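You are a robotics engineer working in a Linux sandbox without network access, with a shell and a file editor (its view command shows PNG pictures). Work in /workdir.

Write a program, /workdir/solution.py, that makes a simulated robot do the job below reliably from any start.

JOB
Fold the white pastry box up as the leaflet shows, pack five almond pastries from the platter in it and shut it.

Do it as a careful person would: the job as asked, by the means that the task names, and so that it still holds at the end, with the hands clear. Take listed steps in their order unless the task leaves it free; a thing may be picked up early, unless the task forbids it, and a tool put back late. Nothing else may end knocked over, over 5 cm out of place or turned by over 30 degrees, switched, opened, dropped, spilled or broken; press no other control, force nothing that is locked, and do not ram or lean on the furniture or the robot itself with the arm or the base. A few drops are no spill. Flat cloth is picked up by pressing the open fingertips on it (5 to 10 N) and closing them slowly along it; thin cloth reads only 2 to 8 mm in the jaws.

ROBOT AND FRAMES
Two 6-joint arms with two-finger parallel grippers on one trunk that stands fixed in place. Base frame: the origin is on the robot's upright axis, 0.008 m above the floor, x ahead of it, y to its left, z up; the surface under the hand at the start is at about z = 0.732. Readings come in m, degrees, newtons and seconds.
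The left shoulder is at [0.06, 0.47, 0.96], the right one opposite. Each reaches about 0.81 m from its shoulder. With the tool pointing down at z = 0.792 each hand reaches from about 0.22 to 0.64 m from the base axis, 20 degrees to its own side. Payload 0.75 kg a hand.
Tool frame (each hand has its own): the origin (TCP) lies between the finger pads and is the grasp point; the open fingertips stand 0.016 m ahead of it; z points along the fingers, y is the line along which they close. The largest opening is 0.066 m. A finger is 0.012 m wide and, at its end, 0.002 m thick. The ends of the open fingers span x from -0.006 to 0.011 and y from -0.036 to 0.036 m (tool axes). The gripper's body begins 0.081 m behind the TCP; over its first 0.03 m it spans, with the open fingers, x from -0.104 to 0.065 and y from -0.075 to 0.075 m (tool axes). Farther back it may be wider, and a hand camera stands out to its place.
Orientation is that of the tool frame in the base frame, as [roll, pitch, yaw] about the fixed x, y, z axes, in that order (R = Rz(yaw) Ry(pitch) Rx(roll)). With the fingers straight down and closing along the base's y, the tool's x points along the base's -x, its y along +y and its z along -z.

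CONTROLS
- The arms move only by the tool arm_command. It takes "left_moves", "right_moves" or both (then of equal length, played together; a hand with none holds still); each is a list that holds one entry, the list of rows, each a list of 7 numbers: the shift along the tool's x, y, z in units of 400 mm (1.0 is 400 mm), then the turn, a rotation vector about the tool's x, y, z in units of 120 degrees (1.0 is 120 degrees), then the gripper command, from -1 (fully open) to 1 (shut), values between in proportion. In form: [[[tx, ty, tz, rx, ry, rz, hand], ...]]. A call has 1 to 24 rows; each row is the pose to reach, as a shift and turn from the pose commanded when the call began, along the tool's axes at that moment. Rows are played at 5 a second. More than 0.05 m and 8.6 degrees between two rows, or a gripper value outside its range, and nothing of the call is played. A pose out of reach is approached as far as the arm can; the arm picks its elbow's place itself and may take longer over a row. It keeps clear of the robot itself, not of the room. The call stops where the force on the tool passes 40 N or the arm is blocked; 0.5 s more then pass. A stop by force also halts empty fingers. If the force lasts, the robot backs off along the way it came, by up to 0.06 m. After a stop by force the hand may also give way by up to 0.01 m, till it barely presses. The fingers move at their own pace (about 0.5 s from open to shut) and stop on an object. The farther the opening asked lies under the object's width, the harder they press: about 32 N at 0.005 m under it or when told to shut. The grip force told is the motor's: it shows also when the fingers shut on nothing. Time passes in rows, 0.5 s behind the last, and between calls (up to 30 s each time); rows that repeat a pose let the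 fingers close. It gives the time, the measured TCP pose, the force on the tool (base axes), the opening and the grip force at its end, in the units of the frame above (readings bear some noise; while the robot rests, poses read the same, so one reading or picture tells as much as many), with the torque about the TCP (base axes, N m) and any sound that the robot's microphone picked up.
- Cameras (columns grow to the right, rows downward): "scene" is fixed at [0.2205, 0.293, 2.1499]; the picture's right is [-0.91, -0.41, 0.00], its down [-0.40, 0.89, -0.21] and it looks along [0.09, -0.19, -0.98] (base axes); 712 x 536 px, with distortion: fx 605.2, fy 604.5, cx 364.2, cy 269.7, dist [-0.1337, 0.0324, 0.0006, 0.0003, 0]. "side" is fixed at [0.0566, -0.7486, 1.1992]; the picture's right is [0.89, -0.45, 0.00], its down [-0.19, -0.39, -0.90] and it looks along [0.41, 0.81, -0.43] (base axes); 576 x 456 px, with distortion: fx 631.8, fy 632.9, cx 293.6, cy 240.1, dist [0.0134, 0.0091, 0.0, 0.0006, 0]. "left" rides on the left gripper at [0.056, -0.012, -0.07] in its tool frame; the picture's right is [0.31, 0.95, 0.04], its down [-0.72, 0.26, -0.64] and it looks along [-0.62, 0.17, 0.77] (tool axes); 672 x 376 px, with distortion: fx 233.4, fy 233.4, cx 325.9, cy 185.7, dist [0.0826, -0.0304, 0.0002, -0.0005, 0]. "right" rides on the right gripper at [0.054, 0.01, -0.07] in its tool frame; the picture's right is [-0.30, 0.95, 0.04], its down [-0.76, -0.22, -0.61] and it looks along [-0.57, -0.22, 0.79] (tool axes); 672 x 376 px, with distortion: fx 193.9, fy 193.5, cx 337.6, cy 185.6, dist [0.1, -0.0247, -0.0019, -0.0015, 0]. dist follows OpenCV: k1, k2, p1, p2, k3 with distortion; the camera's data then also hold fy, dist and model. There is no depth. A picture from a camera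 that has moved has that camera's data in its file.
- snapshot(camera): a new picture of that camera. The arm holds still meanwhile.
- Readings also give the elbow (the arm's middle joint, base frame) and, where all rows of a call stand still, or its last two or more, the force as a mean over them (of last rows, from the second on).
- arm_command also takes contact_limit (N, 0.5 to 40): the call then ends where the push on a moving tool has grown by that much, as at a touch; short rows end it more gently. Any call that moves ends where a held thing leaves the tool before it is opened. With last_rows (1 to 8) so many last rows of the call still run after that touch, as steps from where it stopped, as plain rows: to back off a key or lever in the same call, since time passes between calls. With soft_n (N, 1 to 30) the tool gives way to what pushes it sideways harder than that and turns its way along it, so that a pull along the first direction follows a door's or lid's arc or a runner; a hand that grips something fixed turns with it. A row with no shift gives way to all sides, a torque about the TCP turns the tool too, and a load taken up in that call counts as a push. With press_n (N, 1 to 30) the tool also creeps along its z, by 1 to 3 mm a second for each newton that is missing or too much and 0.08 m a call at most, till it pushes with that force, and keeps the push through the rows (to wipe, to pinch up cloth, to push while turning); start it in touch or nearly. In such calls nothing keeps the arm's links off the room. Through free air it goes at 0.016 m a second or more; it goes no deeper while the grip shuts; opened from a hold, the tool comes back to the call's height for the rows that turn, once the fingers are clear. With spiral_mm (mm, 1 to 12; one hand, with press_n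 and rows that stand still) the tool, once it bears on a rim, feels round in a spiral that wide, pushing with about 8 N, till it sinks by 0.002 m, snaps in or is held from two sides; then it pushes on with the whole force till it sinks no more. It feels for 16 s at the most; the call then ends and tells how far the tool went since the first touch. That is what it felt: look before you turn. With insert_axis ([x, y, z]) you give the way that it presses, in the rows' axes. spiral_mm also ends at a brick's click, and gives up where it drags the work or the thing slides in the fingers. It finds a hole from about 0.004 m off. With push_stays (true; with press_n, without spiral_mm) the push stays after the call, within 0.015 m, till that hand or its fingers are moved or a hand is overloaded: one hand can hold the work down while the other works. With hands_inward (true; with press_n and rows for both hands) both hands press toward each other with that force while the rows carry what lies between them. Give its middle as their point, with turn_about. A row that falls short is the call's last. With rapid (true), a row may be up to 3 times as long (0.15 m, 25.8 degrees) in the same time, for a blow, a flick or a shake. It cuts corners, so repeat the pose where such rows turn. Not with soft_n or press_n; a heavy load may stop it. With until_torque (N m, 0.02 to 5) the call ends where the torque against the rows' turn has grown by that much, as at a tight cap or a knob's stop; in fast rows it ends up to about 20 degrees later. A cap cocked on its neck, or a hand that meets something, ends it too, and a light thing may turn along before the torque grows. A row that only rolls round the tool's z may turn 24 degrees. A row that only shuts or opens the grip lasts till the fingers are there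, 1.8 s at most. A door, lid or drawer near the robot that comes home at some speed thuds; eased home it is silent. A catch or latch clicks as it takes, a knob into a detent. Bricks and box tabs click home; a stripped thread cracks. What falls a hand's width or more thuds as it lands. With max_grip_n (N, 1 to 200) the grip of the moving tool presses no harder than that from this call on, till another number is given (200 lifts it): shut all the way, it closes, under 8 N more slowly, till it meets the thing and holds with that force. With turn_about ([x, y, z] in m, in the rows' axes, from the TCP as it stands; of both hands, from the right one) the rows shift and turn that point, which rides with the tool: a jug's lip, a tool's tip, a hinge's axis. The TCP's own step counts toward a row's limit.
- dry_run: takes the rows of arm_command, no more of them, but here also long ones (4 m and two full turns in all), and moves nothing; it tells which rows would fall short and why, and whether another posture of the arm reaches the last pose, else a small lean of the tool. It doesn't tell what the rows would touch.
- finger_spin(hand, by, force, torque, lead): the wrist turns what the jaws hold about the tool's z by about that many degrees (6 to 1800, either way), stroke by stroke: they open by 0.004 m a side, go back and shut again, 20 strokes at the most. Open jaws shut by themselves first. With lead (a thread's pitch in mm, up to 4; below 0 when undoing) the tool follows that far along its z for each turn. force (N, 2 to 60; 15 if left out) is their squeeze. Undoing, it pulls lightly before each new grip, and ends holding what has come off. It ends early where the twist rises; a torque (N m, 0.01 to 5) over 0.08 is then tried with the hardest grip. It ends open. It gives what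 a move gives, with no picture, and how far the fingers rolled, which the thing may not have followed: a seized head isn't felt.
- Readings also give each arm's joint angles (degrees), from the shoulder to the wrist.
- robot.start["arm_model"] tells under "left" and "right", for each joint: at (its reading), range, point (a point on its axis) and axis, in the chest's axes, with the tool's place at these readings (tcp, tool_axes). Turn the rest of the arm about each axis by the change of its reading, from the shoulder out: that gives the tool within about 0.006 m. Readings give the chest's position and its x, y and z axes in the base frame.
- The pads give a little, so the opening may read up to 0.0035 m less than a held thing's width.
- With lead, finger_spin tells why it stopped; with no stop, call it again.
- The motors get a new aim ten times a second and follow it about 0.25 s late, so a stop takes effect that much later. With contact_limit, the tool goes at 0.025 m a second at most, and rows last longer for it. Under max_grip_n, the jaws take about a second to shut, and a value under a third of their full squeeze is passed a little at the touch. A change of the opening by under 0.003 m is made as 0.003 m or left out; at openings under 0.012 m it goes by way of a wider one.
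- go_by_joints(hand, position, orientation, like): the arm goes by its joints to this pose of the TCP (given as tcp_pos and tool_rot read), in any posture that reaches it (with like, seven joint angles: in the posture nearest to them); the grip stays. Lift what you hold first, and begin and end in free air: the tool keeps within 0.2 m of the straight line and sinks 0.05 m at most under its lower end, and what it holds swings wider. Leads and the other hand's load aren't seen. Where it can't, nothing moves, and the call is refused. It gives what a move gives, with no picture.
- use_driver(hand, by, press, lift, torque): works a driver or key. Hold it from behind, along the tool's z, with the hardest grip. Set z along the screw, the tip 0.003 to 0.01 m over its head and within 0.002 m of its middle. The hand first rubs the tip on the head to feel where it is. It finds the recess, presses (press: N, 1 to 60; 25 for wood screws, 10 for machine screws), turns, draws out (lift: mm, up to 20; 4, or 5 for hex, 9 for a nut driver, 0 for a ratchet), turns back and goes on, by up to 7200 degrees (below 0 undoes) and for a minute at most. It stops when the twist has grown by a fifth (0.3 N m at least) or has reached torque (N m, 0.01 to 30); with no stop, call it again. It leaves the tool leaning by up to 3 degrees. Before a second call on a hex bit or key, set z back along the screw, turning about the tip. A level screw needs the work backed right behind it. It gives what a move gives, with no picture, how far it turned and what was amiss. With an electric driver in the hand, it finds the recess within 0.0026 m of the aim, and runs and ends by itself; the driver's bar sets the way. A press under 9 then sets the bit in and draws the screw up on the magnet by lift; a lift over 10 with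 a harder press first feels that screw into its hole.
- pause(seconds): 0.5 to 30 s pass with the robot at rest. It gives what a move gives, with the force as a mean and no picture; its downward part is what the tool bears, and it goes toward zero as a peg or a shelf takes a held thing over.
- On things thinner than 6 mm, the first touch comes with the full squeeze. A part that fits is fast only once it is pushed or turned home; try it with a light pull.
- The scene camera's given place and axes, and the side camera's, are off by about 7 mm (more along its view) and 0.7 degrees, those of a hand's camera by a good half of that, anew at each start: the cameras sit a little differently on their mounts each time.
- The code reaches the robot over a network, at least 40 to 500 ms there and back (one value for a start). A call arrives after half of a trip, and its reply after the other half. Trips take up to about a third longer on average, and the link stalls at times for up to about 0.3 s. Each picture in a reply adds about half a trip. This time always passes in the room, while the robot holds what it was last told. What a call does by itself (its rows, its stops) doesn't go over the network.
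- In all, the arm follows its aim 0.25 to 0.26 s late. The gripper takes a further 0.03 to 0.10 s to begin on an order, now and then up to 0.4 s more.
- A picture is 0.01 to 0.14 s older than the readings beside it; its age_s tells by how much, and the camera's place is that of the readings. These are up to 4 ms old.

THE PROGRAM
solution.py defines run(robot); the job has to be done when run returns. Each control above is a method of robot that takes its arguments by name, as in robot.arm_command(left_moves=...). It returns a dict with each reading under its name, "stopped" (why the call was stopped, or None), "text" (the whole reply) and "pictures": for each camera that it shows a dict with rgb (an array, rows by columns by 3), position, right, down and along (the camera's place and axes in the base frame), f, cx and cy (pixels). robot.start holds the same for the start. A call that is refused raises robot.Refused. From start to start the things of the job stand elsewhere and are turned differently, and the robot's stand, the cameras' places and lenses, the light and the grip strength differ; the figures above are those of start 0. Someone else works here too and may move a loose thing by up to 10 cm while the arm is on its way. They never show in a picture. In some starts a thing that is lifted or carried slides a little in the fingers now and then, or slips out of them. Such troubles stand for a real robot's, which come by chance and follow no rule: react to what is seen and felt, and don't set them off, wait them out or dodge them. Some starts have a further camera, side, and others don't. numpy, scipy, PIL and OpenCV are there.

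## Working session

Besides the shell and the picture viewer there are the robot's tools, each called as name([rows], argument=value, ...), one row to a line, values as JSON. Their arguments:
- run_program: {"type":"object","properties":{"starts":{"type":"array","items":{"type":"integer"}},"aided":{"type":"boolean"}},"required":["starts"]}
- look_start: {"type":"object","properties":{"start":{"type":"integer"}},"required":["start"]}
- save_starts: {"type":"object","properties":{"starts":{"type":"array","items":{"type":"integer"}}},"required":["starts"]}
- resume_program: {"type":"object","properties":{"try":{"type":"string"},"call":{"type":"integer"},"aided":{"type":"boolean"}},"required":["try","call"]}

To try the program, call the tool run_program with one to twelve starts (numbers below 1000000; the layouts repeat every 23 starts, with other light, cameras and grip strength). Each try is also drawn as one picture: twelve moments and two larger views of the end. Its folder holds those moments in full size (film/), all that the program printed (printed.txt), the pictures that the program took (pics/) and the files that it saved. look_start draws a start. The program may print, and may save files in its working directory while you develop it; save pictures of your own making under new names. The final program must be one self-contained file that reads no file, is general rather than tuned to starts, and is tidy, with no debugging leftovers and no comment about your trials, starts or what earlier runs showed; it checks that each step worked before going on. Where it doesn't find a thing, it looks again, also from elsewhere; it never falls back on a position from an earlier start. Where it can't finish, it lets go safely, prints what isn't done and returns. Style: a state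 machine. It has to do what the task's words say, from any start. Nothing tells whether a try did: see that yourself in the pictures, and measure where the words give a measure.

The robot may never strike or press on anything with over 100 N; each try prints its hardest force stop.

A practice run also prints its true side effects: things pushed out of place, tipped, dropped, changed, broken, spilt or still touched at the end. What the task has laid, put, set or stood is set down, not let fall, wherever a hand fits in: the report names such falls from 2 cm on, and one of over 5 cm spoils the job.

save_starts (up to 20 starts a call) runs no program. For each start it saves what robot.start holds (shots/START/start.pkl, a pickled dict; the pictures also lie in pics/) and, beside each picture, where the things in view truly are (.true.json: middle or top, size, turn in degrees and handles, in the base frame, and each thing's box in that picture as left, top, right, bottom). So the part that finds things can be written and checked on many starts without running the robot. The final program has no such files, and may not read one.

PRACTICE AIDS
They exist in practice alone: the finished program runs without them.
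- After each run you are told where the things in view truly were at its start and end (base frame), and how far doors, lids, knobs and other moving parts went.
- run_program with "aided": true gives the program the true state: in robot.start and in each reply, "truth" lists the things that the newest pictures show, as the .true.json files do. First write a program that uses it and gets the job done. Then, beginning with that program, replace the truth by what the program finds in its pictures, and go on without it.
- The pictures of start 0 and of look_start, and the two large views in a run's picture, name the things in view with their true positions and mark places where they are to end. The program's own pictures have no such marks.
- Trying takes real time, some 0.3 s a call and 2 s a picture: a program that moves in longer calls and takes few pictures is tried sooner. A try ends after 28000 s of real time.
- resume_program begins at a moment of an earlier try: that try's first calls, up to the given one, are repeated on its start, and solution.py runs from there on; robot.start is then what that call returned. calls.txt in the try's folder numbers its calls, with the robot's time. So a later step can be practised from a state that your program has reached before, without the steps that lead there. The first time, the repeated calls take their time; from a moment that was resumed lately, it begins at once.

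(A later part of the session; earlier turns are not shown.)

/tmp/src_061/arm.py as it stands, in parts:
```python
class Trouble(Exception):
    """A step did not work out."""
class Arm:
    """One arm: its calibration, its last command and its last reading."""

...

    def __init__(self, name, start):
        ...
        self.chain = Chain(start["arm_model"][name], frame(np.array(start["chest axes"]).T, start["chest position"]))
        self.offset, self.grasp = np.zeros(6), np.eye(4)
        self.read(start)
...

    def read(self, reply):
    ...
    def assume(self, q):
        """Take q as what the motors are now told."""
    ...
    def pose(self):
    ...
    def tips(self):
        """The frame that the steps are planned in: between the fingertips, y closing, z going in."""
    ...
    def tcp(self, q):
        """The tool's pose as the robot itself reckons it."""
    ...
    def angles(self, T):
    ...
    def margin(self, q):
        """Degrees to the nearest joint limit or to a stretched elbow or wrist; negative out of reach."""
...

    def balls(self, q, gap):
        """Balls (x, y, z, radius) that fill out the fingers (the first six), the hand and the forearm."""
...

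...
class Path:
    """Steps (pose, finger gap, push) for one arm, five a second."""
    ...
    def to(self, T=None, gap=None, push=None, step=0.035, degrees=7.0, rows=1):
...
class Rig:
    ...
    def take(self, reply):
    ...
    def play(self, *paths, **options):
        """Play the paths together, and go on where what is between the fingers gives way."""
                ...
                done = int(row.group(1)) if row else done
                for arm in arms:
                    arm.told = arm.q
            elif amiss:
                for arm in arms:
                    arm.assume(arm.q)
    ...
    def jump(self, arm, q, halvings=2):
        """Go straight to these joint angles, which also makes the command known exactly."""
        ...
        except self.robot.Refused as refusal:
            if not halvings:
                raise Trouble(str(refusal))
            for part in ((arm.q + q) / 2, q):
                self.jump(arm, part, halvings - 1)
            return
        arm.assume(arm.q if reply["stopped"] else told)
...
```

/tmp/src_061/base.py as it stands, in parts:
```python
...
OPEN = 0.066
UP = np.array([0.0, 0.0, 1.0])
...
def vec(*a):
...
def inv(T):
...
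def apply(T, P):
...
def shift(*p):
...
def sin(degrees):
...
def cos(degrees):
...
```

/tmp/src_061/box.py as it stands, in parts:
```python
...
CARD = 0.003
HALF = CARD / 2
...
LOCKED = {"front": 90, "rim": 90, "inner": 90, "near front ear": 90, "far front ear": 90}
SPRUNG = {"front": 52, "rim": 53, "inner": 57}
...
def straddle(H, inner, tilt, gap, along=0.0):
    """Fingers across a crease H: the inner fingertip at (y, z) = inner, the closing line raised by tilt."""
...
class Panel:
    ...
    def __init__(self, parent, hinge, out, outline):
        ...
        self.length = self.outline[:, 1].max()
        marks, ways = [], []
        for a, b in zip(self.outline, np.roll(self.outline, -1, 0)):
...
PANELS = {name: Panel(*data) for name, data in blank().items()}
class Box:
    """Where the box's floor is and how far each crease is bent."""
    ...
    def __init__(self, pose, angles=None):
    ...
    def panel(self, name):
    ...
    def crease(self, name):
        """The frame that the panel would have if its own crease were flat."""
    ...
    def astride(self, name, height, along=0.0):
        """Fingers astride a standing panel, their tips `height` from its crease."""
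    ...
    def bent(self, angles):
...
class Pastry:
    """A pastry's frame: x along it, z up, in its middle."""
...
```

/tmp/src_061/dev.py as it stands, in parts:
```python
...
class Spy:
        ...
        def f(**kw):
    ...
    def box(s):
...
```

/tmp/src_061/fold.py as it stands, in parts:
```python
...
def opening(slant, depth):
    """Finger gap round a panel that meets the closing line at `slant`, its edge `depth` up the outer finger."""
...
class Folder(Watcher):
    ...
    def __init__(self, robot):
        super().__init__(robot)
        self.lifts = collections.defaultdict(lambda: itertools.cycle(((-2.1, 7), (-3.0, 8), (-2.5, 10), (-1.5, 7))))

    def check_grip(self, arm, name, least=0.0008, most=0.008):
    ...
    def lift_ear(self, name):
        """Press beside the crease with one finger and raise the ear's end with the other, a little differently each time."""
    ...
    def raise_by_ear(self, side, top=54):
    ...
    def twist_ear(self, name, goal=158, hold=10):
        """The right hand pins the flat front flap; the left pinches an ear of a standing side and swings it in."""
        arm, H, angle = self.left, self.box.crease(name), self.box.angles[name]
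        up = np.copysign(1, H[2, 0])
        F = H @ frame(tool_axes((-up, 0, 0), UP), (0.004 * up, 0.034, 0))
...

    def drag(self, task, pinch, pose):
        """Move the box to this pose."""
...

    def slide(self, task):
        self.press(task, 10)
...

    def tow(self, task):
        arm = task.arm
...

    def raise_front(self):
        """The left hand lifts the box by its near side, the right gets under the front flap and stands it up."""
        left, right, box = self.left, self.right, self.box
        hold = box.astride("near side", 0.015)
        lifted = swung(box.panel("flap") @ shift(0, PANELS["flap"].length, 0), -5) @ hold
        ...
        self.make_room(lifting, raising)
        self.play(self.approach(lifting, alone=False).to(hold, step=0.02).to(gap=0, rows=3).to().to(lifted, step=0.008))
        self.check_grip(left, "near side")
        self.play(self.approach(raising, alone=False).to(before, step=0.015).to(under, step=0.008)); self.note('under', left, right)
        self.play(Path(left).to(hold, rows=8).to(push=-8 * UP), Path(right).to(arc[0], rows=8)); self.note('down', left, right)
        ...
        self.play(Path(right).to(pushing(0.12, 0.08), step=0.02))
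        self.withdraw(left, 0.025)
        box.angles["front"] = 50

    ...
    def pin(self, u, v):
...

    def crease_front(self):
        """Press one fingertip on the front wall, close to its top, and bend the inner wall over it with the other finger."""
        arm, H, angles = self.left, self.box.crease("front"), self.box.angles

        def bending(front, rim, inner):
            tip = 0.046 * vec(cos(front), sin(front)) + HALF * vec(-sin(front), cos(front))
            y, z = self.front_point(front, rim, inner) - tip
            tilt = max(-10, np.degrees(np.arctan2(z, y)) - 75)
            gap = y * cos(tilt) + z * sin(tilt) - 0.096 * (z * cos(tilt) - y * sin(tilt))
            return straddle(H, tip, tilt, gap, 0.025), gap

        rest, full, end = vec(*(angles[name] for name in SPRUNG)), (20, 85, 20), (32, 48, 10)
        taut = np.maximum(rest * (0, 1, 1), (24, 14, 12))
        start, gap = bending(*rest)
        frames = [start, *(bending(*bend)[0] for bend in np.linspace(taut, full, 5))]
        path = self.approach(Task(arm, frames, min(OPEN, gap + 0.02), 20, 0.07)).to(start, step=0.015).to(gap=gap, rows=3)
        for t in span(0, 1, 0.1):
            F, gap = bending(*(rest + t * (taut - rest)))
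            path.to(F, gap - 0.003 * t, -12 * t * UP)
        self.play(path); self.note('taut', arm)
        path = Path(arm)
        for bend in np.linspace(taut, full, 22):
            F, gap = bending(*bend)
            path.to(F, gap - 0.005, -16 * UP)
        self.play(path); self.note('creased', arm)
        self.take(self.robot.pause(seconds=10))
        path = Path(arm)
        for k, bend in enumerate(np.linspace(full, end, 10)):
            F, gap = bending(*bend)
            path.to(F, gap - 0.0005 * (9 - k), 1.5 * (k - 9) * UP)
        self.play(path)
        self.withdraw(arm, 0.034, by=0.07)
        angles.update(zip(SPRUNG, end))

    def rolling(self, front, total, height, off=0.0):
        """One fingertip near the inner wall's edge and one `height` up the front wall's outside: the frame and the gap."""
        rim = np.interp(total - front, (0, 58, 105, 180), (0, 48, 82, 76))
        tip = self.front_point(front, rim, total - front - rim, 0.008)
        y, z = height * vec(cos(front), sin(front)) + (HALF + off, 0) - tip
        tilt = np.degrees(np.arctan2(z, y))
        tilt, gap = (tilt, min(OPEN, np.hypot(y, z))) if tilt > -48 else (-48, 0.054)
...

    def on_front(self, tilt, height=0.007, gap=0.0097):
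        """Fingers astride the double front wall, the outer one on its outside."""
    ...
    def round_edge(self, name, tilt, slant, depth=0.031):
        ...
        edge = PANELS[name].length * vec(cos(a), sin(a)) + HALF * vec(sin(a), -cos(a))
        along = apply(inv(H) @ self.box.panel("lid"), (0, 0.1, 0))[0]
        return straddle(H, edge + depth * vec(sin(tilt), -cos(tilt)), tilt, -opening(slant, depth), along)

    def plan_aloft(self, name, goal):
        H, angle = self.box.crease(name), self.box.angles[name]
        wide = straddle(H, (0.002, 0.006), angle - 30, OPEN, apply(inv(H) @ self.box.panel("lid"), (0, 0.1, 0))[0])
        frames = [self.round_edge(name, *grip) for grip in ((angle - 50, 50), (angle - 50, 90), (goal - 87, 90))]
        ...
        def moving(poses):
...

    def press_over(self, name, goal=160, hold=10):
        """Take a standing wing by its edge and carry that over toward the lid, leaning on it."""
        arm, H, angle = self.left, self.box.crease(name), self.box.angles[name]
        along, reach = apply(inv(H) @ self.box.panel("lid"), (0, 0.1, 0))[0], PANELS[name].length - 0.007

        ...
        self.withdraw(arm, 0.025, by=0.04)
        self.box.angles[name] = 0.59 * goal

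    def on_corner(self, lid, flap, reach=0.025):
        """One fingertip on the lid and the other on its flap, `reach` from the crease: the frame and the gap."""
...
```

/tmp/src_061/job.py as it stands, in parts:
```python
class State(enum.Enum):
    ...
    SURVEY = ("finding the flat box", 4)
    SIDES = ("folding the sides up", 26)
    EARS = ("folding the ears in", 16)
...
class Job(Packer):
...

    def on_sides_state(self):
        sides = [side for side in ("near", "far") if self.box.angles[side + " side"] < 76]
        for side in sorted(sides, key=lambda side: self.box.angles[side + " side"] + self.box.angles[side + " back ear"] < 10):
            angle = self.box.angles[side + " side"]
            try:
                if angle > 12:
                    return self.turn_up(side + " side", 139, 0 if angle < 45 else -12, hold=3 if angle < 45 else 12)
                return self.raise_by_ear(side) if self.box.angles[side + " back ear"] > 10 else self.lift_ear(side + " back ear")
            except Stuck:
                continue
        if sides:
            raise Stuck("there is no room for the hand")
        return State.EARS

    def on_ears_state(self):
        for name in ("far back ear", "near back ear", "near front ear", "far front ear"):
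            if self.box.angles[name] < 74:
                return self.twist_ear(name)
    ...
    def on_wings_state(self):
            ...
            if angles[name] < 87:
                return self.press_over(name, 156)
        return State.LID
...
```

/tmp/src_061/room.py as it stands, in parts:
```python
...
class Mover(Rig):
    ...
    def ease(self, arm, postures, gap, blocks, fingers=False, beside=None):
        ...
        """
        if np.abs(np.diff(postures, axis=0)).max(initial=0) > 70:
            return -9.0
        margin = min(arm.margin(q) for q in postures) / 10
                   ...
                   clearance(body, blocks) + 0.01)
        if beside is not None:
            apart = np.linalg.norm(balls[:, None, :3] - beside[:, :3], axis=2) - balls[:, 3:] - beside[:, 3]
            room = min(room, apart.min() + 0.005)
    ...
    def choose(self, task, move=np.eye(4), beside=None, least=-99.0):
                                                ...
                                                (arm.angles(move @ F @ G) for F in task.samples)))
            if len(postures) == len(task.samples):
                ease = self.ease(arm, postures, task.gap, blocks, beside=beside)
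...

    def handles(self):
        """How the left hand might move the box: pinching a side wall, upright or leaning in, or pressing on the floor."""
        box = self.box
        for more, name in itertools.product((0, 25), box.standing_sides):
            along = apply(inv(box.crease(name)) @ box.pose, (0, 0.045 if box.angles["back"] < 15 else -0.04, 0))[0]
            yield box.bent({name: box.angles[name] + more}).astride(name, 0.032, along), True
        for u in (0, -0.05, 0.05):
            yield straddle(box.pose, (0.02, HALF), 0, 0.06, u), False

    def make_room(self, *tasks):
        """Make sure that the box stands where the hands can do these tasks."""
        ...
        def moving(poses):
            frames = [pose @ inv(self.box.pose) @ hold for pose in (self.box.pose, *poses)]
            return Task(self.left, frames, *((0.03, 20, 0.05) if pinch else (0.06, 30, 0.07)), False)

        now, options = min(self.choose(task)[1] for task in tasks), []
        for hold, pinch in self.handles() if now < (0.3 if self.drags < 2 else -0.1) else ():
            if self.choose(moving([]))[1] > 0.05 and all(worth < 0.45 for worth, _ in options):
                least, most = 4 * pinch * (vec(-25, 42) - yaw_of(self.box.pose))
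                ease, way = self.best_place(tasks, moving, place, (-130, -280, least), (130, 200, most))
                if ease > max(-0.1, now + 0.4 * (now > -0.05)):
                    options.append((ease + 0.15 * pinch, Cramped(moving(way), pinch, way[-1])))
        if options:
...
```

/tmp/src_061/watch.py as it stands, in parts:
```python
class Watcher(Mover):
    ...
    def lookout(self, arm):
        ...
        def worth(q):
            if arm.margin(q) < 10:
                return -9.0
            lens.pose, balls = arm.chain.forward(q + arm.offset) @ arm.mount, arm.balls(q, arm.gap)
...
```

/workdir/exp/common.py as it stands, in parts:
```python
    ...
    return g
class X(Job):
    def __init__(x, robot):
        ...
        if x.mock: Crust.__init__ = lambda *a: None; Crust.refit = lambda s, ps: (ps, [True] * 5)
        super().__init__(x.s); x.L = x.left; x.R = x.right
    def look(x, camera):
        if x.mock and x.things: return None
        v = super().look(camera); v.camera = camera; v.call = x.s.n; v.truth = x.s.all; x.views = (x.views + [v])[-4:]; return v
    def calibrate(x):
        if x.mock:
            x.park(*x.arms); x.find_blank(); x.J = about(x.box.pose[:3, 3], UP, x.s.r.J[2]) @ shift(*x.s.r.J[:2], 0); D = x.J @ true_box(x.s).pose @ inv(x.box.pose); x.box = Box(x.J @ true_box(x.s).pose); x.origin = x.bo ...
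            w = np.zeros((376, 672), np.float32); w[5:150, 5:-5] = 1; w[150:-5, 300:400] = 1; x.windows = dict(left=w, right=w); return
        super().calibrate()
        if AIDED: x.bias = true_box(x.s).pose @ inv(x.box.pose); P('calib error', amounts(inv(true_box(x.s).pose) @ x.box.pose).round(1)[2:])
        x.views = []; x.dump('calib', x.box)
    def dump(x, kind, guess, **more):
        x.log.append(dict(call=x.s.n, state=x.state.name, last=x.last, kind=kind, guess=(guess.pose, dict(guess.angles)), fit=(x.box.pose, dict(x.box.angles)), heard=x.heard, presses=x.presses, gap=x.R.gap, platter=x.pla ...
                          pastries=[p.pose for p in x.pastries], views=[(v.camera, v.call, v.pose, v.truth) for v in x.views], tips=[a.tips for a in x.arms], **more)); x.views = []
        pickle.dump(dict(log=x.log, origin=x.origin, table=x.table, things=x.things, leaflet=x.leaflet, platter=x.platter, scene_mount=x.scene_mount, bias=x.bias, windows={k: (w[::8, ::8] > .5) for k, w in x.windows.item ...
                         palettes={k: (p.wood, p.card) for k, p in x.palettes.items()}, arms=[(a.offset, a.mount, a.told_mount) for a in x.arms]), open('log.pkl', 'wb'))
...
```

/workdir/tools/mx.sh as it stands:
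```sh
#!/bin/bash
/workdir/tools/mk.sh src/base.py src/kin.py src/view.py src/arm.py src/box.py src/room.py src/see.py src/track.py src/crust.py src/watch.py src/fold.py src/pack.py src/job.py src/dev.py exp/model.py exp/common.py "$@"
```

```bash
cd /workdir && awk '/>> crease_front/{f=1} />> seat_front/{exit} f' runs/060_start2/out.txt | sed -E 's/ [lr][fb]e=[0-9]+//g; s/\(the readings.*//' | cut -c1-110 | head -90
```

```text
272 t605 >> crease_front
276 half l-25,-139,28 e-4,2,-9 F12,-12,4 g3/16 B421,255,741 10/0 fw=27 iw=29 wt=31
277 deep l-24,-142,13 e-1,1,-1 F-7,6,9 g5/23 B423,256,742 11/0 fw=15 iw=31 wt=44
278 creased l-24,-137,16 e-1,5,-2 F-3,2,23 g3/23 B424,252,741 10/0 iw=20 wt=109
289 see ?b ?l ?f ?fbe ?fw B424,253,741 11/0 fw=26 iw=14 wt=62
289 t657 >> lock_front
289 t657 >> drag 372,136/12
293 dragged l-16,16,1 e4,6,1 F-3,11,14 g59/0 B387,158,741 8/0 fw=25
300 see ?b ?l ?f ?nw ?fbe ?fw B385,154,741 8/0 
300 t684 >> lock_front
300 t684 >> drag 376,132/11
303 dragged l-3,30,1 e4,6,1 F-4,11,12 g59/0 B381,138,741 8/0 
309 see ?b ?l ?f ?nw ?fbe ?fw B380,134,741 7/0 
309 t701 >> lock_front
316 stood r2,-78,60 e2,0,5 F-7,-14,5 g45/1 B380,135,741 8/0 fw=79 rs=63 wt=66
317 12 N 163 r2,-80,56 e2,-2,4 F-4,-10,14 g45/2  fw=76 iw=17 ls=78 rs=69 wt=72
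318 15 N 163 r2,-81,56 e3,-3,3 F-5,-10,16 g45/2  wt=74
319 18 N 163 r2,-81,56 e3,-3,3 F2,1,21 g45/1  fw=74
320 21 N 164 r2,-83,55 e2,-5,2 F1,-1,23 g45/0  fw=73 ls=80 wt=76
321 24 N 164 r2,-83,55 e2,-5,2 F3,5,29 g45/2  rs=71 wt=78
322 24 N 165 r2,-83,55 e3,-5,2 F2,0,28 g45/1  
323 24 N 165 r2,-83,55 e3,-5,2 F2,0,27 g45/1  fw=71
324 24 N 165 r2,-84,54 e3,-6,1 F3,0,28 g45/2  wt=79
325 24 N 165 r2,-84,54 e3,-6,2 F2,-1,28 g45/1  
326 24 N 165 r2,-84,54 e3,-6,2 F2,-1,28 g45/2  
327 24 N 165 r2,-84,54 e3,-6,1 F2,-1,28 g45/1 
328 24 N 165 r2,-84,54 e3,-6,1 F2,-2,28 g45/2  ls=81
329 24 N 166 r2,-85,54 e3,-7,1 F2,-2,29 g45/2  fw=69 wt=81
330 24 N 168 r2,-89,52 e3,-11,-1 F-5,-16,26 g45/1  fw=63 ls=84 rs=76 wt=88
331 24 N 173 r2,-90,50 e3,-12,-2 F-8,-20,28 g45/2  ls=86 rs=80 wt=91
332 17 N 178 r2,-86,50 e2,-9,0 F-8,-18,21 g45/1  fw=66 rs=83
333 10 N 182 r2,-83,49 e2,-5,1 F-8,-18,13 g45/1  fw=70 ls=89 rs=87
334 10 N 185 r2,-80,49 e2,-3,2 F-6,-14,11 g45/1  fw=73 rs=91
335 13 N 185 r2,-80,49 e2,-2,4 F-4,-10,15 g44/3  
336 16 N 186 r2,-80,49 e2,-2,4 F1,0,18 g43/3  ls=90
337 19 N 186 r2,-80,49 e2,-2,4 F6,12,26 g43/2  
338 22 N 186 r2,-80,49 e2,-2,4 F3,3,24 g43/4  
While locking the inner wall: the inner wall doesn't roll over
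349 see ?b ?l ?f ?fbe ?fw B377,135,741 7/0 fw=35 iw=14 ls=77 rs=75 wt=62
349 t776 >> lock_front
356 stood r2,-77,58 e3,0,3 F-6,-14,4 g44/0 B378,134,741 8/0 fw=83 iw=16 rs=77
357 12 N 167 r1,-81,53 e3,-4,0 F-4,-11,13 g44/1  fw=77 iw=20 ls=82 rs=81 wt=71
358 15 N 169 r1,-81,52 e3,-5,0 F-4,-11,16 g44/1  wt=73
359 18 N 174 r1,-83,51 e3,-7,-1 F-4,-11,19 g44/1  fw=74 ls=85 rs=85 wt=79
360 11 N 179 r1,-81,49 e3,-5,0 F-6,-15,13 g44/1  fw=76 ls=86 rs=87 wt=81
361 10 N 185 r1,-80,48 e3,-4,0 F-6,-13,10 g44/1  ls=89 rs=89 wt=84
362 10 N 189 r1,-80,47 e3,-4,2 F-7,-16,12 g44/1  fw=78 ls=91 rs=91 wt=87
363 13 N 189 r1,-80,47 e3,-4,4 F-6,-13,18 g43/4  
364 16 N 189 r1,-80,47 e3,-4,4 F6,8,26 g43/4  
365 19 N 190 r1,-81,46 e3,-4,4 F-4,-8,23 g43/4  
366 22 N 191 r2,-81,46 e3,-5,5 F-3,-7,28 g43/4 
367 24 N 191 r1,-81,46 e3,-5,5 F-6,-13,30 g42/6  iw=22
368 24 N 191 r1,-81,46 e3,-5,5 F-6,-13,28 g42/6 
369 24 N 191 r1,-82,46 e3,-5,5 F-9,-19,28 g42/6 
370 24 N 191 r1,-82,46 e3,-5,5 F-10,-19,28 g42/5  
371 24 N 191 r1,-82,46 e3,-5,5 F-9,-19,28 g42/6  
372 24 N 191 r1,-82,46 e3,-5,5 F-10,-19,27 g42/6  
373 24 N 191 r1,-82,46 e3,-5,5 F-9,-20,28 g42/6  
374 24 N 191 r1,-82,46 e3,-5,5 F-9,-18,28 g42/6 
375 24 N 191 r1,-82,46 e3,-5,5 F-9,-19,28 g42/5  
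376 24 N 191 r1,-82,46 e3,-5,5 F-9,-20,28 g42/5  
377 24 N 191 r1,-82,46 e3,-5,5 F-9,-20,28 g42/6  
378 24 N 191 r1,-82,46 e3,-5,5 F-9,-19,29 g42/6  
While locking the inner wall: the inner wall doesn't roll over
390 see ?b ?l ?f ?nw ?fw B374,134,741 7/0 fw=40 iw=14 ls=77 rs=76 wt=62
390 t853 >> lock_front
397 stood r3,-78,58 e2,0,3 F-7,-14,5 g44/0  fw=83 iw=16 wt=60
398 12 N 167 r3,-81,53 e2,-4,0 F-5,-9,12 g45/1  fw=78 iw=21 ls=81 rs=81 wt=70
399 15 N 171 r3,-81,52 e2,-4,0 F-4,-10,16 g45/1  wt=72
400 18 N 190 r2,-85,42 e1,-8,-8 F-2,-9,15 g45/2  fw=73 iw=30 ls=91 rs=91 wt=83
401 11 N 194 r2,-81,44 e1,-4,2 F-9,-20,15 g43/4  fw=77 iw=34 wt=80
402 14 N 195 r2,-80,43 e1,-3,4 F1,0,20 g43/6  iw=33
403 17 N 196 r2,-80,43 e1,-2,4 F-8,-15,21 g43/6  fw=79 iw=35
404 20 N 196 r2,-79,42 e1,-2,4 F-2,-3,22 g43/9  
405 23 N 197 r2,-79,42 e1,-1,4 F2,3,25 g43/8  iw=38 wt=77
406 24 N 201 r2,-78,39 e1,-1,2 F0,-2,24 g42/10  fw=82 iw=47 wt=72
407 17 N 203 r2,-78,38 e1,-1,4 F-1,-2,20 g41/8  iw=50
408 20 N 205 r2,-78,37 e1,-1,3 F-1,-2,22 g41/10  iw=54 wt=68
409 23 N 216 r2,-78,31 e1,-1,-1 F-2,-6,20 g35/10  fw=87 iw=84 wt=48
410 16 N 251 r-8,-83,2 e-9,-8,-24 F-9,-15,3 g31/1  fw=88 iw=77 ls=89 rs=89 wt=83
411 low r-6,-79,1 e-6,-3,-6 F-11,-16,11 g33/0  iw=70
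412 squeezed r-5,-87,1 e-6,1,-7 F6,15,2 g11/15  fw=90 iw=108 wt=70
413 home r-4,-88,1 e-5,0,-4 F5,14,23 g12/18  iw=110
425 see ?b ?l ?f ?nw ?fw B376,133,741 7/0 fw=52 iw=57 ls=83 rs=84 wt=55
425 t935 >> lock_front
431 stood r0,-81,52 e1,-3,-4 F-8,-15,2 g45/1 B376,133,741 8/0 fw=79 iw=53 ls=81 rs=81 wt=47
432 12 N 180 r-1,-82,46 e1,-6,-7 F-3,-9,9 g45/2 B377,133,741 8/0 fw=78 iw=59 ls=84 rs=84
433 10 N 187 r-1,-78,47 e1,-2,-1 F-5,-12,9 g45/1  fw=83 ls=87 rs=87
434 10 N 202 r0,-80,39 e0,-4,-5 F-6,-13,7 g42/1 B377,133,741 7/0 fw=81 iw=68 ls=92 rs=91 wt=55
435 10 N 208 r0,-79,36 e0,-3,2 F-8,-14,15 g39/3  fw=83 iw=82 rs=88 wt=43
```

```bash
cd /workdir && tail -c 900 runs/061_start3/calls.txt; echo; grep -ci refus runs/061_start{3,5,11}/calls.txt; cat tools/data.py | cut -c1-260 | head -36; cat tools/mock.py | cut -c1-200 | head -34
```

```text
s go_by_joints
315 775.9 s arm_command
316 776.3 s snapshot
317 776.9 s snapshot
318 777.5 s snapshot
319 783.9 s go_by_joints
320 787.3 s go_by_joints
321 787.6 s snapshot
322 793.5 s arm_command
323 798.8 s arm_command
324 809.6 s pause
325 812.5 s arm_command
326 815.8 s arm_command
327 818.8 s go_by_joints
328 823.4 s go_by_joints
329 825.1 s arm_command
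330 825.5 s snapshot
331 826.1 s snapshot
332 826.6 s snapshot
333 833.4 s go_by_joints
334 836.6 s go_by_joints
335 837.0 s snapshot
336 843.0 s arm_command
337 846.7 s arm_command
338 850.4 s arm_command
339 861.3 s pause
340 864.2 s arm_command
341 867.7 s arm_command
342 870.3 s go_by_joints
343 872.2 s go_by_joints
344 876.4 s go_by_joints
345 876.8 s snapshot
346 880.3 s go_by_joints
347 882.6 s go_by_joints
348 886.2 s go_by_joints
349 886.6 s snapshot
350 890.0 s go_by_joints
351 892.5 s go_by_joints
352 896.1 s go_by_joints

runs/061_start3/calls.txt:0
runs/061_start5/calls.txt:0
runs/061_start11/calls.txt:0
exec(open('/workdir/tools/lib.py').read())
def load(run):
    d='/workdir/runs/'+run; L=pickle.load(open(d+'/log.pkl','rb'))
    snaps=[int(l.split()[0]) for l in open(d+'/calls.txt') if 'snapshot' in l]
    files=sorted((f for f in glob.glob(d+'/pics/*.png') if not os.path.basename(f).startswith('000_')),key=lambda f:int(os.path.basename(f).split('_')[0]))
    L['files']=files; L['snaps']=snaps; L['file']=dict(zip(snaps,files)); return L
def getview(L,v):
    cam,call,pose,tr=v[:4]; f=L['file'][call]; assert cam in f,(cam,f)
    j=json.load(open(f[:-4]+'.json')); j['rgb']=cv2.imread(f)[...,::-1]; w=View(j); w.pose=pose; w.raw=j['rgb']
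    w.palette=Palette.__new__(Palette); w.palette.wood,w.palette.card=L['palettes'][cam]; w.camera=cam; w.backdrop=backdrop(L) if pose is not None else None; return w
def backdrop(L):
    if 'backdrop' not in L:
        call=max(c for c in L['snaps'] if c<=L['log'][0]['call']); v=getview(L,('scene',call,None,None)); j=json.load(open(L['file'][call][:-4]+'.json')); j['rgb']=v.raw
        v.pose=View(j).pose@L['scene_mount']; L['backdrop']=Backdrop(v,Box(L['origin']),L['things'])
    return L['backdrop']
def overlay(ev,boxes,scale=1):
    im=np.clip(ev.chart.rgb,0,255).astype(np.uint8)[...,::-1].copy(); r=ev.region
    im=(0.75*im+0.25*np.dstack([255*(r>0.5),0*r,255*(r<-0.5)])).astype(np.uint8); im=cv2.resize(im,None,fx=scale,fy=scale)
    for b,c in zip(boxes,((0,255,0),(0,0,255),(255,0,0))):
        for n,T in zip(PANELS,b.frames()): cv2.polylines(im,[np.round(16*((ev.chart.cells(apply(T,PANELS[n].outline))+.5)*scale-.5)).astype(np.int32)],True,c,1,cv2.LINE_AA,4)
    return im[::-1]
def grid(rows,f='/tmp/m.png'):
    rs=[]
    for r in rows:
        h=max(i.shape[0] for i in r); rs.append(np.hstack([np.pad(i,((0,h-i.shape[0]),(0,0),(0,0))) for i in r]))
    w=max(r.shape[1] for r in rs); cv2.imwrite(f,np.vstack([np.pad(r,((0,0),(0,w-r.shape[1]),(0,0))) for r in rs]))
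def short(n): return ''.join(w[0] for w in n.split()) if ' ' in n else n
def job(run,k=-1):
    L=load(run); i=int(run.split('start')[1])
    class R: start=start(i%23 if i%23<12 else 0); Refused=Exception
    j=Job(R); e=L['log'][k]; j.box=Box(*e['fit']); j.table,j.things,j.leaflet,j.platter=L['table'],L['things'],L['leaflet'],L['platter']
    j.windows={h:cv2.resize(w.astype(np.float32),(672,376)) for h,w in L['windows'].items()}
    for a,c in zip(j.arms,L['arms']): a.offset,a.mount,a.told_mount=c; a.q=j.PARK.copy()
    return j,L
"""ideal-kinematics mock: catches python errors only"""
import sys,os,pickle,runpy,json,copy
exec(open('/workdir/tools/lib.py').read())
class Mock:
    class Refused(Exception): pass
    def __init__(s,i):
        s.J=np.random.default_rng(i).uniform((-.015,-.03,-5),(.025,.03,5))*(i>11); i%=12
        s.start=start(i); s.c=chains(s.start); s.T={h:readT(s.start,h)@shift(0,0,-TIP) for h in HANDS}; s.g={h:.066 for h in HANDS}; s.t=0; s.n=0
        d=json.load(open(f'/workdir/shots/{i}/pics/000_scene.true.json')); s.truth=d if isinstance(d,list) else d['things']; s.start['truth']=s.truth
        s.pastries=[t for t in truth(i) if t['name']=='almond pastry']
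        for t in s.truth:
            for k,a in json.loads(os.environ.get('A','{}')).items():
                if t['name'].endswith(k): t['now']=a
    def rep(s):
        s.n+=1; o=dict(stopped=None,text='heard: click, click'*s.x.last.startswith('seat'),truth=s.truth,time_s=s.t)
        for h in HANDS:
            T=s.T[h]; q=s.c[h].inverse(T@shift(0,0,TIP))
            o.update({h+'_tcp_pos':T[:3,3].tolist(),h+'_tool_rot':Rotation.from_matrix(T[:3,:3]).as_euler('xyz',degrees=True).tolist(),h+'_joint angles':np.insert(q,2,0).tolist(),h+'_finger_gap':s.g[h
        return o
    def arm_command(s,left_moves=None,right_moves=None,**k):
        for h,m in zip(HANDS,(left_moves,right_moves)):
            if m:
                assert len(m[0])<=24; r=np.array(m[0][-1]); n=len(m[0])
                s.T[h]=s.T[h]@frame(Rotation.from_rotvec(r[3:6]*120,degrees=True).as_matrix(),r[:3]*.4); s.g[h]=max((1-r[6])*.033,.03 if s.x.last.startswith('move_p') else .009 if h=='right' and not s
        s.t+=n*.2+.8; return s.rep()
    def go_by_joints(s,hand,position,orientation,like=None):
        s.T[hand]=frame(Rotation.from_euler('xyz',orientation,degrees=True).as_matrix(),position); s.t+=2; return s.rep()
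    def pause(s,seconds): s.t+=seconds; return s.rep()
    def snapshot(s,camera): s.t+=.4; return dict(pictures={camera:s.start['pictures'][camera]},text='',stopped=None,truth=s.truth)
if __name__=='__main__':
    d='/tmp/mock'+(sys.argv[1] if len(sys.argv)>1 else ''); os.makedirs(d,exist_ok=True); os.chdir(d); m=Mock(int(sys.argv[1]) if len(sys.argv)>1 else 2)
    runpy.run_path('/workdir/solution.py')['run'](m); print('mock ok',m.n,'calls',round(m.t),'s')
```

```bash
cd /workdir && cat tools/lib.py | cut -c1-220 | head -6; cat > /tmp/t.py <<'E'
exec(open('/workdir/tools/data.py').read())
for run in ('061_start3','061_start5','061_start11'):
    j,L=job(run)
    if run.endswith('3'): j.box.angles.update(front=32,rim=48,inner=10)
    j.travel=lambda arm,q: print(run,arm.name,q.round(),arm.tcp(q)[:3,3].round(3))
    j.lookout(j.left); j.lookout(j.right)
qs=[]
for k in range(12):
    j,L=job(f'061_start{k}')
    for e in L['log']:
        if e['kind']=='track':
            for a,v in zip(j.arms,e['views'][1:]): qs.append(np.r_[a.angles(v[2]@inv(a.mount)),a is j.right])
qs=np.array(qs)
for r in (0,1): q=qs[qs[:,6]==r]; print(len(q),q.min(0).round(),q.max(0).round())
print(j.left.chain.range.T)
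E
OMP_NUM_THREADS=1 python3 /tmp/t.py
```

```text
import pickle,sys,os
for f in ['base','kin','view','arm','box','room','see','track','crust','watch','fold','pack','job']: exec(open(f'/workdir/src/{f}.py').read())
np.set_printoptions(precision=4, suppress=True, linewidth=160)
def start(i): return pickle.load(open(f'/workdir/shots/{i}/start.pkl','rb'))
def chains(s): return {h:Chain(s['arm_model'][h],frame(np.array(s['chest axes']).T,s['chest position'])) for h in HANDS}
def readT(o,h): return frame(Rotation.from_euler('xyz', o[h + '_tool_rot'], degrees=True).as_matrix(), o[h + '_tcp_pos']) @ shift(0, 0, TIP)
061_start3 left [ 31. -57. 160.  -7.  37.  40.] [0.242 0.378 0.956]
061_start3 right [ 51.  54.  32.  29.  65. -17.] [0.41  0.109 0.956]
061_start5 left [ 63. -16. 146. -50.  41. 100.] [0.27  0.276 0.912]
061_start5 right [ 53.  31.  73.  25.  47. -19.] [0.374 0.042 0.95 ]
061_start11 left [ -6. -59. 164.  41.  45. -38.] [0.244 0.396 0.953]
061_start11 right [ 46.  42.  64.  53.  53. -16.] [0.399 0.066 0.933]
293 [-42. -70.  40. -82.  25. -96.   0.] [114.  50. 164.  49. 103. 141.   0.]
293 [  -9.    1.   34. -159.   18. -110.    1.] [ 86.  58. 146. 157.  80. 105.   1.]
[[-175. -104.    2. -175. -105. -175.]
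 [ 175.   70.  178.  175.  126.  175.]]
```

```bash
cd /workdir && cat > /tmp/e.py <<'E'
exec(open('/workdir/tools/ed.py').read())
# barred postures
sub('src/arm.py','self.offset, self.grasp = np.zeros(6), np.eye(4)','self.offset, self.grasp, self.barred = np.zeros(6), np.eye(4), []')
sub('src/arm.py','''                for arm in arms:
                    arm.assume(arm.q)
                raise Trouble(amiss)''','''                for arm in arms:
                    arm.assume(arm.q)
                    arm.barred += [arm.q] * ("fell short" in amiss)
                raise Trouble(amiss)''')
sub('src/arm.py','''            if not halvings:
                raise Trouble(str(refusal))
            for part in ((arm.q + q) / 2, q):
                self.jump(arm, part, halvings - 1)
            return''','''            arm.barred.append(q)
            if not halvings:
                raise Trouble(str(refusal))
            for part in ((arm.q + q) / 2, q):
                self.jump(arm, part, halvings - 1)
            arm.barred.pop()
            return''')
sub('src/arm.py','"""One arm: its calibration, its last command and its last reading."""','"""One arm: its calibration, its last command, its last reading, and the postures that the robot has barred."""')
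sub('src/room.py','''        if np.abs(np.diff(postures, axis=0)).max(initial=0) > 70:
            return -9.0''','''        postures = np.array(postures)
        if np.abs(np.diff(postures, axis=0)).max(initial=0) > 70:
            return -9.0''')
sub('src/room.py','''        if beside is not None:
            apart''','''        if clearance(balls, self.BODY) < 0.045:
            room = min(room, clearance(arm.balls(postures - arm.offset, gap).reshape(-1, 4), self.BODY) - 0.004)
        if beside is not None:
            apart''')
sub('src/room.py','''            if len(postures) == len(task.samples):''','''            if len(postures) == len(task.samples) and not arm.is_barred(postures):''')
sub('src/arm.py','''    def balls(self, q, gap):''','''    def is_barred(self, postures):
        return any((np.abs(postures - q).max(1) < 5).any() for q in self.barred)

    def balls(self, q, gap):''')
sub('src/watch.py','''            if arm.margin(q) < 10:
                return -9.0''','''            if arm.margin(q) < 10 or q[2] > 142 or arm.is_barred([q]):
                return -9.0''')
# walls
cut('src/room.py','    def handles(self):','    def make_room','''    def handles(self):
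        """How the left hand might move the box: pinching a side wall or pressing on the floor."""
        box = self.box
        for name in box.standing_sides:
            along = apply(inv(box.crease(name)) @ box.pose, (0, 0.045 if box.angles["back"] < 15 else -0.04, 0))[0]
            yield box.bent({name: 90}).astride(name, 0.032, along), name
        for u in (0, -0.05, 0.05):
            yield straddle(box.pose, (0.02, HALF), 0, 0.06, u), None

''')
sub('src/room.py','if pinch else (0.06, 30, 0.07)','if side else (0.06, 30, 0.07)')
sub('src/room.py','for hold, pinch in self.handles()','for hold, side in self.handles()')
sub('src/room.py','4 * pinch * (vec','4 * bool(side) * (vec')
sub('src/room.py','ease + 0.15 * pinch, Cramped(moving(way), pinch, way[-1])','ease + 0.15 * bool(side), Cramped(moving(way), side, way[-1])')
sub('src/box.py','''        marks, ways = [], []''','''        self.middle = self.outline[self.outline[:, 1] > self.length - 0.001, 0].mean()
        marks, ways = [], []''')
cut('src/fold.py','    def drag(self','    def slide(','''    def drag(self, task, side, pose):
        """Move the box to this pose, by a side wall or else by its floor."""
        self.drags += 1
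        self.tow(task, side, pose) if side else self.slide(task)
        self.box.pose = pose

''')
cut('src/fold.py','    def tow(self','    def raise_front','''    def lean(self, side):
        """The shift from the top of an upright side wall to where it stands when left alone."""
        return shift(0.041 * cos(self.box.angles[side]) * self.box.crease(side)[:3, 1])

    def take_side(self, task, side):
        """Pinch a side wall and hold it upright."""
        over, hold = task.frames[:2]
        path = self.approach(task, alone=False).to(self.lean(side) @ over).to(self.lean(side) @ hold, step=0.015)
        self.play(path.to(hold, 0, rows=4).to())
        self.check_grip(task.arm, side)

    def leave_side(self, arm, side):
        self.play(Path(arm).to(self.lean(side) @ arm.aim, 0.026, push=0, rows=3))
        self.withdraw(arm)

    def tow(self, task, side, pose):
        self.take_side(task, side)
        path = Path(task.arm)
        for F in task.frames[1:]:
            path.to(shift(0.007 * UP) @ F, step=0.01, degrees=2.5, rows=2)
        self.play(path.to(task.frames[-1], rows=2)); self.note('towed', task.arm)
        self.box.pose = pose
        self.leave_side(task.arm, side)

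''')
sub('src/fold.py','hold = box.astride("near side", 0.015)','hold = box.bent({"near side": 90}).astride("near side", 0.015)')
sub('src/fold.py','''        self.play(self.approach(lifting, alone=False).to(hold, step=0.02).to(gap=0, rows=3).to().to(lifted, step=0.008))
        self.check_grip(left, "near side")
        self.play(self.approach(raising, alone=False).to(before, step=0.015).to(under, step=0.008)); self.note('under', left, right)''',
'''        self.take_side(lifting, "near side")
        self.play(self.approach(raising, alone=False).to(before, step=0.015), Path(left).to(lifted, step=0.008))
        self.play(Path(right).to(under, step=0.008)); self.note('under', left, right)''')
sub('src/fold.py','''        self.withdraw(left, 0.025)
        box.angles["front"] = 50''','''        self.leave_side(left, "near side")
        box.angles["front"] = 50''')
sub('src/fold.py','''        arm, H, angle = self.left, self.box.crease(name), self.box.angles[name]
        up = np.copysign''','''        arm, H, angle = self.left, self.box.bent({PANELS[name].parent: 89}).crease(name), self.box.angles[name]
        up = np.copysign''')
sub('src/fold.py','along, reach = apply(inv(H) @ self.box.panel("lid"), (0, 0.1, 0))[0], PANELS[name].length - 0.007','along, reach = PANELS[name].middle, PANELS[name].length - 0.007')
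sub('src/fold.py','Take a standing wing by its edge and carry that over toward the lid, leaning on it.','Take a standing side or wing by its edge and carry that over inward, leaning on it.')
sub('src/fold.py','''        along = apply(inv(H) @ self.box.panel("lid"), (0, 0.1, 0))[0]
        return straddle(H, edge + depth * vec(sin(tilt), -cos(tilt)), tilt, -opening(slant, depth), along)''','''        return straddle(H, edge + depth * vec(sin(tilt), -cos(tilt)), tilt, -opening(slant, depth), PANELS[name].middle)''')
sub('src/fold.py','OPEN, apply(inv(H) @ self.box.panel("lid"), (0, 0.1, 0))[0])','OPEN, PANELS[name].middle)')
cut('src/fold.py','    def crease_front','    def on_front','''    def crease_front(self):
        """Pinch the front flap just under its two creases and lean it over, so that the lower one keeps a bend."""
        arm, H, angles = self.left, self.box.crease("front"), self.box.angles

        def tip(front, reach=0.044):
            return reach * vec(cos(front), sin(front)) + HALF * vec(-sin(front), cos(front))

        def holding(front, tilt, reach=0.046):
            return straddle(H, tip(front, reach), tilt, CARD, 0.025)

        front, (y, z) = angles["front"], self.front_point(*(angles[name] for name in SPRUNG)) - tip(angles["front"])
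        first = np.clip(np.degrees(np.arctan2(z, y)) - 75, -40, 0)
        spread, start = max(0, y * cos(first) + z * sin(first)), holding(front, first, 0.044)
        wide = start @ shift(0, spread / 2, 0)
        task = Task(arm, [wide, holding(27, first), holding(27, 45)], min(OPEN, spread + 0.02), 20, -0.07 * wide[:3, 2])
        self.play(self.approach(task).to(wide, step=0.015).to().to(start, 0, -2 * UP, rows=5).to()); self.note('pinched', arm)
        self.check_grip(arm, "front flap", most=0.012)
        self.play(Path(arm).to(holding(min(front, 27), first + 10), push=-11 * UP, rows=7).to(holding(27, 45), degrees=3.8)); self.note('creased', arm)
        self.take(self.robot.pause(seconds=10))
        self.play(Path(arm).to(holding(36, 12), push=0, degrees=4))
        self.withdraw(arm, 0.03, by=0.07)
        angles.update(front=36, rim=52, inner=12)

    def rolling(self, front, total):
        """One fingertip near the inner wall's edge and the other finger on the front wall's outside: the frame and the gap."""
        rim = np.interp(total - front, (0, 64, 108, 160, 180), (0, 52, 88, 88, 72))
        tip = self.front_point(front, rim, total - front - rim, 0.008)
        y, z = 0.037 * vec(cos(front), sin(front)) + (HALF, 0) - tip
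        tilt = np.clip(np.degrees(np.arctan2(z, y)), -42, 6)
        gap = y / cos(tilt) if tilt > -42 else 0.05
        return straddle(self.box.crease("front"), tip, tilt, gap), gap

    def lock_front(self):
        """The left hand pins the box; the right stands the front up, rolls the inner wall over and squeezes it home."""
        arm, angles, inward = self.right, self.box.angles, self.box.pose[:3, 1]
        front, hook = angles["front"], angles["rim"] + angles["inner"]
        totals = np.maximum.accumulate(np.minimum(185, (front + hook, 78 + hook, 88 + hook, 165)))
        stages = np.c_[(front, max(front, 60), 85, 86), totals]
        frames = [self.rolling(*stage)[0] for stage in [*stages, (90, 195), (90, 230), (90, 270)]]
        before = shift(-0.018 * inward) @ frames[0]
        pinning = Task(self.left, [self.pin(0, 0.045)], 0.04, (-35,), 0.06)
        task = Task(arm, [before, *frames, self.on_front(10)], 0.05, 30, 0.03, partner=pinning)
        self.make_room(pinning, task)
        self.press(pinning, 18)
        path = self.approach(task, alone=False).to(before, self.rolling(*stages[0])[1], step=0.012).to(frames[0], step=0.008)
        for a, b in zip(stages, stages[1:]):
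            for stage in np.linspace(a, b, int(np.abs(b - a).max() / 4) + 3)[1:]:
                path.to(*self.rolling(*stage), np.interp(stage[0], (60, 85), (0, 4)) * inward)
        self.play(path); self.note('stood', arm)
        latched = self.roll_over(totals[-1]) and self.latch()
        free = shift(-0.003 * inward) @ self.on_front(0, arm.tips[2, 3] - self.table + 0.004, OPEN)
        self.play(Path(arm).to(push=-2 * UP).to(free, OPEN, push=0, rows=7).to()); self.note('released', arm)
        self.withdraw(arm, by=0.08)
        self.withdraw(self.left, by=0.08)
        angles.update(LOCKED if latched else SPRUNG)

    def roll_over(self, total):
        """Press and then squeeze the inner wall round, step by step as it gives way, with the front wall held upright."""
        arm, H, force, backing, stalls = self.right, self.box.crease("front"), 9, 5, 0
        while total < 244 and stalls < 4:
            F, gap = self.rolling(np.interp(total, (172, 184), (86, 90.5)), total + 8)
            squeeze = force * max(0, sin(total - 180)) / 1500
            push = -backing * H[:3, 1] - force * max(0.3, cos(total - 180)) * UP
            self.play(Path(arm).to(F, max(0, gap - squeeze), push, rows=3).to())
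            inner, outer = apply(inv(H) @ arm.tips, [(0, -arm.gap / 2, 0), (0, arm.gap / 2, 0)])
            y, z = inner[1:] - (-0.006, 0.0495)
            now = np.degrees(np.arctan2(z, y)) % 360 + 2 if np.hypot(y, z) < 0.048 or z > -0.02 else 180 + np.degrees(np.arccos(min(1, -y / 0.048)))
            behind = outer[1] - apply(inv(H) @ F, (0, gap / 2, 0))[1]
            self.note(f'{force} {backing:.0f} N {now:.0f}', arm)
            stalls += force == 24
            force = min(24, force + 3) if now < total + 4 else max(9, force - 5)
            total, backing = max(now, total + 1), np.clip(backing + 900 * behind, 0, 16)
        return total >= 244

    def latch(self):
        """Squeeze the double wall and rock the fingers, which works the tabs over the floor and into their slots."""
        arm, outward = self.right, -self.box.pose[:3, 1]
        for height in (0.011, 0.011, 0.006, 0.006, 0.006):
            if height < 0.01 and arm.gap > 0.0098 and arm.tips[2, 3] > self.box.pose[2, 3] + 0.008:
                self.play(Path(arm).to(self.on_front(4, height, 0.028), 0.028, push=-8 * UP, rows=4).to(rows=3)); self.note('low', arm)
            path = Path(arm).to(self.on_front(10, height), 0, -2 * UP, rows=4).to()
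            self.play(path.to(self.on_front(-5, height), push=7 * outward, rows=6).to(rows=2)); self.note('squeezed', arm)
            self.play(Path(arm).to(self.on_front(10, height - 0.002), push=-18 * UP, rows=7).to(rows=4)); self.note('home', arm)
            if "click" in self.heard:
                break
        return "click" in self.heard or arm.gap < 0.0102

''')
cut('src/job.py','    def on_sides_state','    def on_ears_state','''    def on_sides_state(self):
        angles = self.box.angles
        sides = [side for side in ("near", "far") if angles[side + " side"] < (80 if self.strokes[side + " side"] < 2 else 74)
                 or not self.strokes[side + " side"]]
        for side in sorted(sides, key=lambda side: angles[side + " side"] + angles[side + " back ear"] < 10):
            wall, ear = side + " side", side + " back ear"
            try:
                if angles[wall] > 12:
                    return self.press_over(wall) if angles[wall] > 60 else self.turn_up(wall, 139, 0 if angles[wall] < 45 else -12)
                return self.raise_by_ear(side) if angles[ear] > 10 else self.lift_ear(ear)
            except Stuck:
                continue
        if min(angles["near side"], angles["far side"]) < 74:
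            raise Stuck("there is no room for the hand")
        return State.EARS

''')
sub('src/fold.py','''        self.lifts = collections''','''        self.strokes = collections.Counter()
        self.lifts = collections''')
sub('src/fold.py','''        self.box.angles[name] = 0.59 * goal
''','''        self.box.angles[name] = 0.59 * goal
        self.strokes[name] += 1
''')
sub('src/fold.py','def press_over(self, name, goal=160','def press_over(self, name, goal=156')
sub('src/job.py','self.press_over(name, 156)','self.press_over(name)')
sub('src/job.py','"folding the sides up", 26','"folding the sides up", 30')
# harness: restore
sub('exp/common.py',"super().__init__(x.s); x.L = x.left; x.R = x.right\n","""super().__init__(x.s); x.L = x.left; x.R = x.right
        if robot.start['time_s'] > 1: x.restore()
    def restore(x):
        import base64, zlib
        p = x.lenses['scene'].pose[:3, 3]; L = min(pickle.loads(zlib.decompress(base64.b64decode(STATES))), key=lambda L: 1e4 * np.abs(L['eye'] - p).max() + abs(L['time'] - x.s.r.start['time_s'])); e = L['entry']
        for k in ('origin', 'table', 'things', 'leaflet', 'platter', 'scene_mount', 'bias'): setattr(x, k, L[k])
        x.windows = {h: cv2.resize(w.astype(np.float32), (672, 376)) for h, w in L['windows'].items()}
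        for a, c in zip(x.arms, L['arms']): a.offset, a.mount, a.told_mount = c; a.assume(a.q)
        for k, c in L['palettes'].items(): x.palettes[k] = Palette.__new__(Palette); x.palettes[k].wood, x.palettes[k].card = c
        x.backdrop = thaw(L['backdrop']); x.box = Box(*e['fit']); x.seen = x.box.bent({}); x.state = State[e['state']] if e['state'] != 'SURVEY' else State.SIDES
        x.heard, x.presses, x.pastries = e['heard'], e['presses'], [Pastry(p) for p in e['pastries']]; x.strokes.update(e.get('strokes', {})); x.frozen = L['backdrop']
""")
sub('exp/common.py',"class X(Job):","""def freeze(o): return ('obj', type(o).__name__, {k: freeze(v) for k, v in o.__dict__.items() if k != 'view'}) if hasattr(o, '__dict__') else o
def thaw(f):
    if not (isinstance(f, tuple) and len(f) == 3 and isinstance(f[0], str)): return f
    o = object.__new__(globals()[f[1]]); o.__dict__.update({k: thaw(v) for k, v in f[2].items()}); return o
class X(Job):""")
sub('exp/common.py',"heard=x.heard, presses","heard=x.heard, strokes=dict(x.strokes), time=x.s.o.get('time_s', 0), presses")
sub('exp/common.py',"pickle.dump(dict(log=x.log, origin","pickle.dump(dict(log=x.log, frozen=x.frozen, eye=x.lenses['scene'].pose[:3, 3], origin")
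sub('exp/common.py',"        x.views = []; x.dump('calib', x.box)","        x.views = []; x.frozen = freeze(x.backdrop); x.dump('calib', x.box)")
E
python3 /tmp/e.py
cat > tools/rs.py <<'E'
"""rs.py RUN:CALL ... -> exp/state.py (embedded states for resume_program); prints the call to resume at (last look at or before CALL)"""
import sys,pickle,zlib,base64
out=[]
for a in sys.argv[1:]:
    run,call=a.split(':'); run=run.replace('_','_start') if 'start' not in run else run
    L=pickle.load(open(f'/workdir/runs/{run}/log.pkl','rb')); e=[e for e in L.pop('log') if e['call']<=int(call) and e['kind'] in('track','calib')][-1]
    L.update(entry=e,time=e['time'],backdrop=L.pop('frozen')); out.append(L); print(run,e['call'],e['state'])
open('/workdir/exp/state.py','w').write('STATES = %r\n'%base64.b64encode(zlib.compress(pickle.dumps(out))).decode())
E
sed -n '/^class Backdrop/,/def bears/p' src/*.py | head -24; tools/mx.sh exp/all.py; cat tools/mockall.sh; tools/mockall.sh 0 1 2 3 4 5 6 7 8 9 10 11 2>&1 | cut -c1-200
```

```text
class Backdrop:
    """The table's top. Where bare wood lies behind the box, whatever is white must be the box."""

    def __init__(self, view, blank, things):
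        self.chart, self.things = Map(view, shift(0, 0, blank.pose[2, 3]), (0.1, -0.7), (1.0, 1.0), 0.004), things
        shade = self.chart.rgb / view.palette.wood
        parts, _ = ndimage.label(ndimage.binary_opening((np.ptp(shade, axis=-1) < 0.16 * shade[..., 0]) & (shade[..., 0] > 0.6), iterations=3))
        sizes = np.bincount(parts.ravel(), minlength=2)[1:]
        wood = np.argwhere(np.isin(parts, 1 + np.flatnonzero(sizes >= 0.08 * sizes.max())))[:, ::-1]
        hull = cv2.convexHull(np.vstack([wood, self.chart.cells(blank.rim())]).astype(np.int32))
        self.top = cv2.fillConvexPoly(np.zeros(parts.shape, np.uint8), hull, 1)

    def bears(self, points):
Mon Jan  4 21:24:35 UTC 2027
#!/bin/bash
cd /workdir; echo ${@:-0 1 2 3 4 5 6 7 8 9 10 11} | tr ' ' '\n' | OMP_NUM_THREADS=1 xargs -P2 -I{} sh -c 'python3 tools/mock.py {} > /tmp/mock{}.txt 2>&1'
for i in ${@:-0 1 2 3 4 5 6 7 8 9 10 11}; do echo "$i: $(cut -c9-12 /tmp/mock$i.txt) d$(grep -c drag /tmp/mock$i/out.txt) $(grep slot /tmp/mock$i/out.txt | awk '{printf "%s%s",$3,substr($4,1,1)}' | sed s/0r1r2r3r4r//) $(grep -v present /tmp/mock$i/out.txt | grep -B1 -E '^(While|Not|[A-Za-z]*Error)' | grep -v '^--' | sed -E 's/^ *[0-9]+ (t[0-9]+ >> )?//; s/While [a-z ]*:/!/; s/Not done.*/NOT DONE/; s/ [0-9]+,.*//' | sort | uniq -c | sed -E 's/^ +//' | tr '\n' ';' | cut -c1-300)"; done
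0: 2 ca d2  1                                                                                                                                                                                           
1: 2 ca d2  1                                                                                                                                                                                           
2: 10 c d2  1                                                                                                                                                                                           
3: 36 c d2  1                                                                                                                                                                                           
4: 69 c d2  1                                                                                                                                                                                           
5: 34 c d2  1                                                                                                                                                                                           
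6: 2 ca d2  1                                                                                                                                                                                           
7: 34 c d2  1                                                                                                                                                                                           
8: 2 ca d2  1                                                                                                                                                                                           
9: 2 ca d2  1                                                                                                                                                                                           
10: 33 c d2  1                                                                                                                                                                                          
11: 2 ca d2  1                                                                                                                                                                                          
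```

```bash
cd /workdir && tail -12 /tmp/mock0/out.txt | cut -c1-200; grep -n "s.g\[h\]=max" tools/mock.py | cut -c120-500
```

```text
  3 t4 >> lift_ear far back ear
lf.state.name.lower() + "_state"))
  File "/workdir/solution.py", line 2211, in attempt
    self.attempt(self.drag, *cramped.args)
    ~~~~~~~~~~~~^^^^^^^^^^^^^^^^^^^^^^^^^^
  File "/workdir/solution.py", line 2209, in attempt
    return action(*arguments)
  File "/workdir/solution.py", line 2362, in g
    P(f'{x.s.n:3d} t{x.s.o.get("time_s",0):.0f} >>', f.__name__, *[v if isinstance(v, str) else f'{I(v[:2,3]*1000)}/{rotvec(v[:3,:3])[2]:.0f}' for v in (a[:1] if f.__name__ != 'drag' else [a[2], 'tow'
                                                                                                                                                                                                   ~~~~~
TypeError: can't multiply sequence by non-int of type 'NoneType'

(1-r[6])*.033,.03 if s.x.last.startswith('move_p') else .009 if h=='right' and not s.x.last.startswith('raise_f') else .053 if s.x.last.startswith('lift_ear') else .042 if s.x.last.startswith('raise_by') else .002)
```

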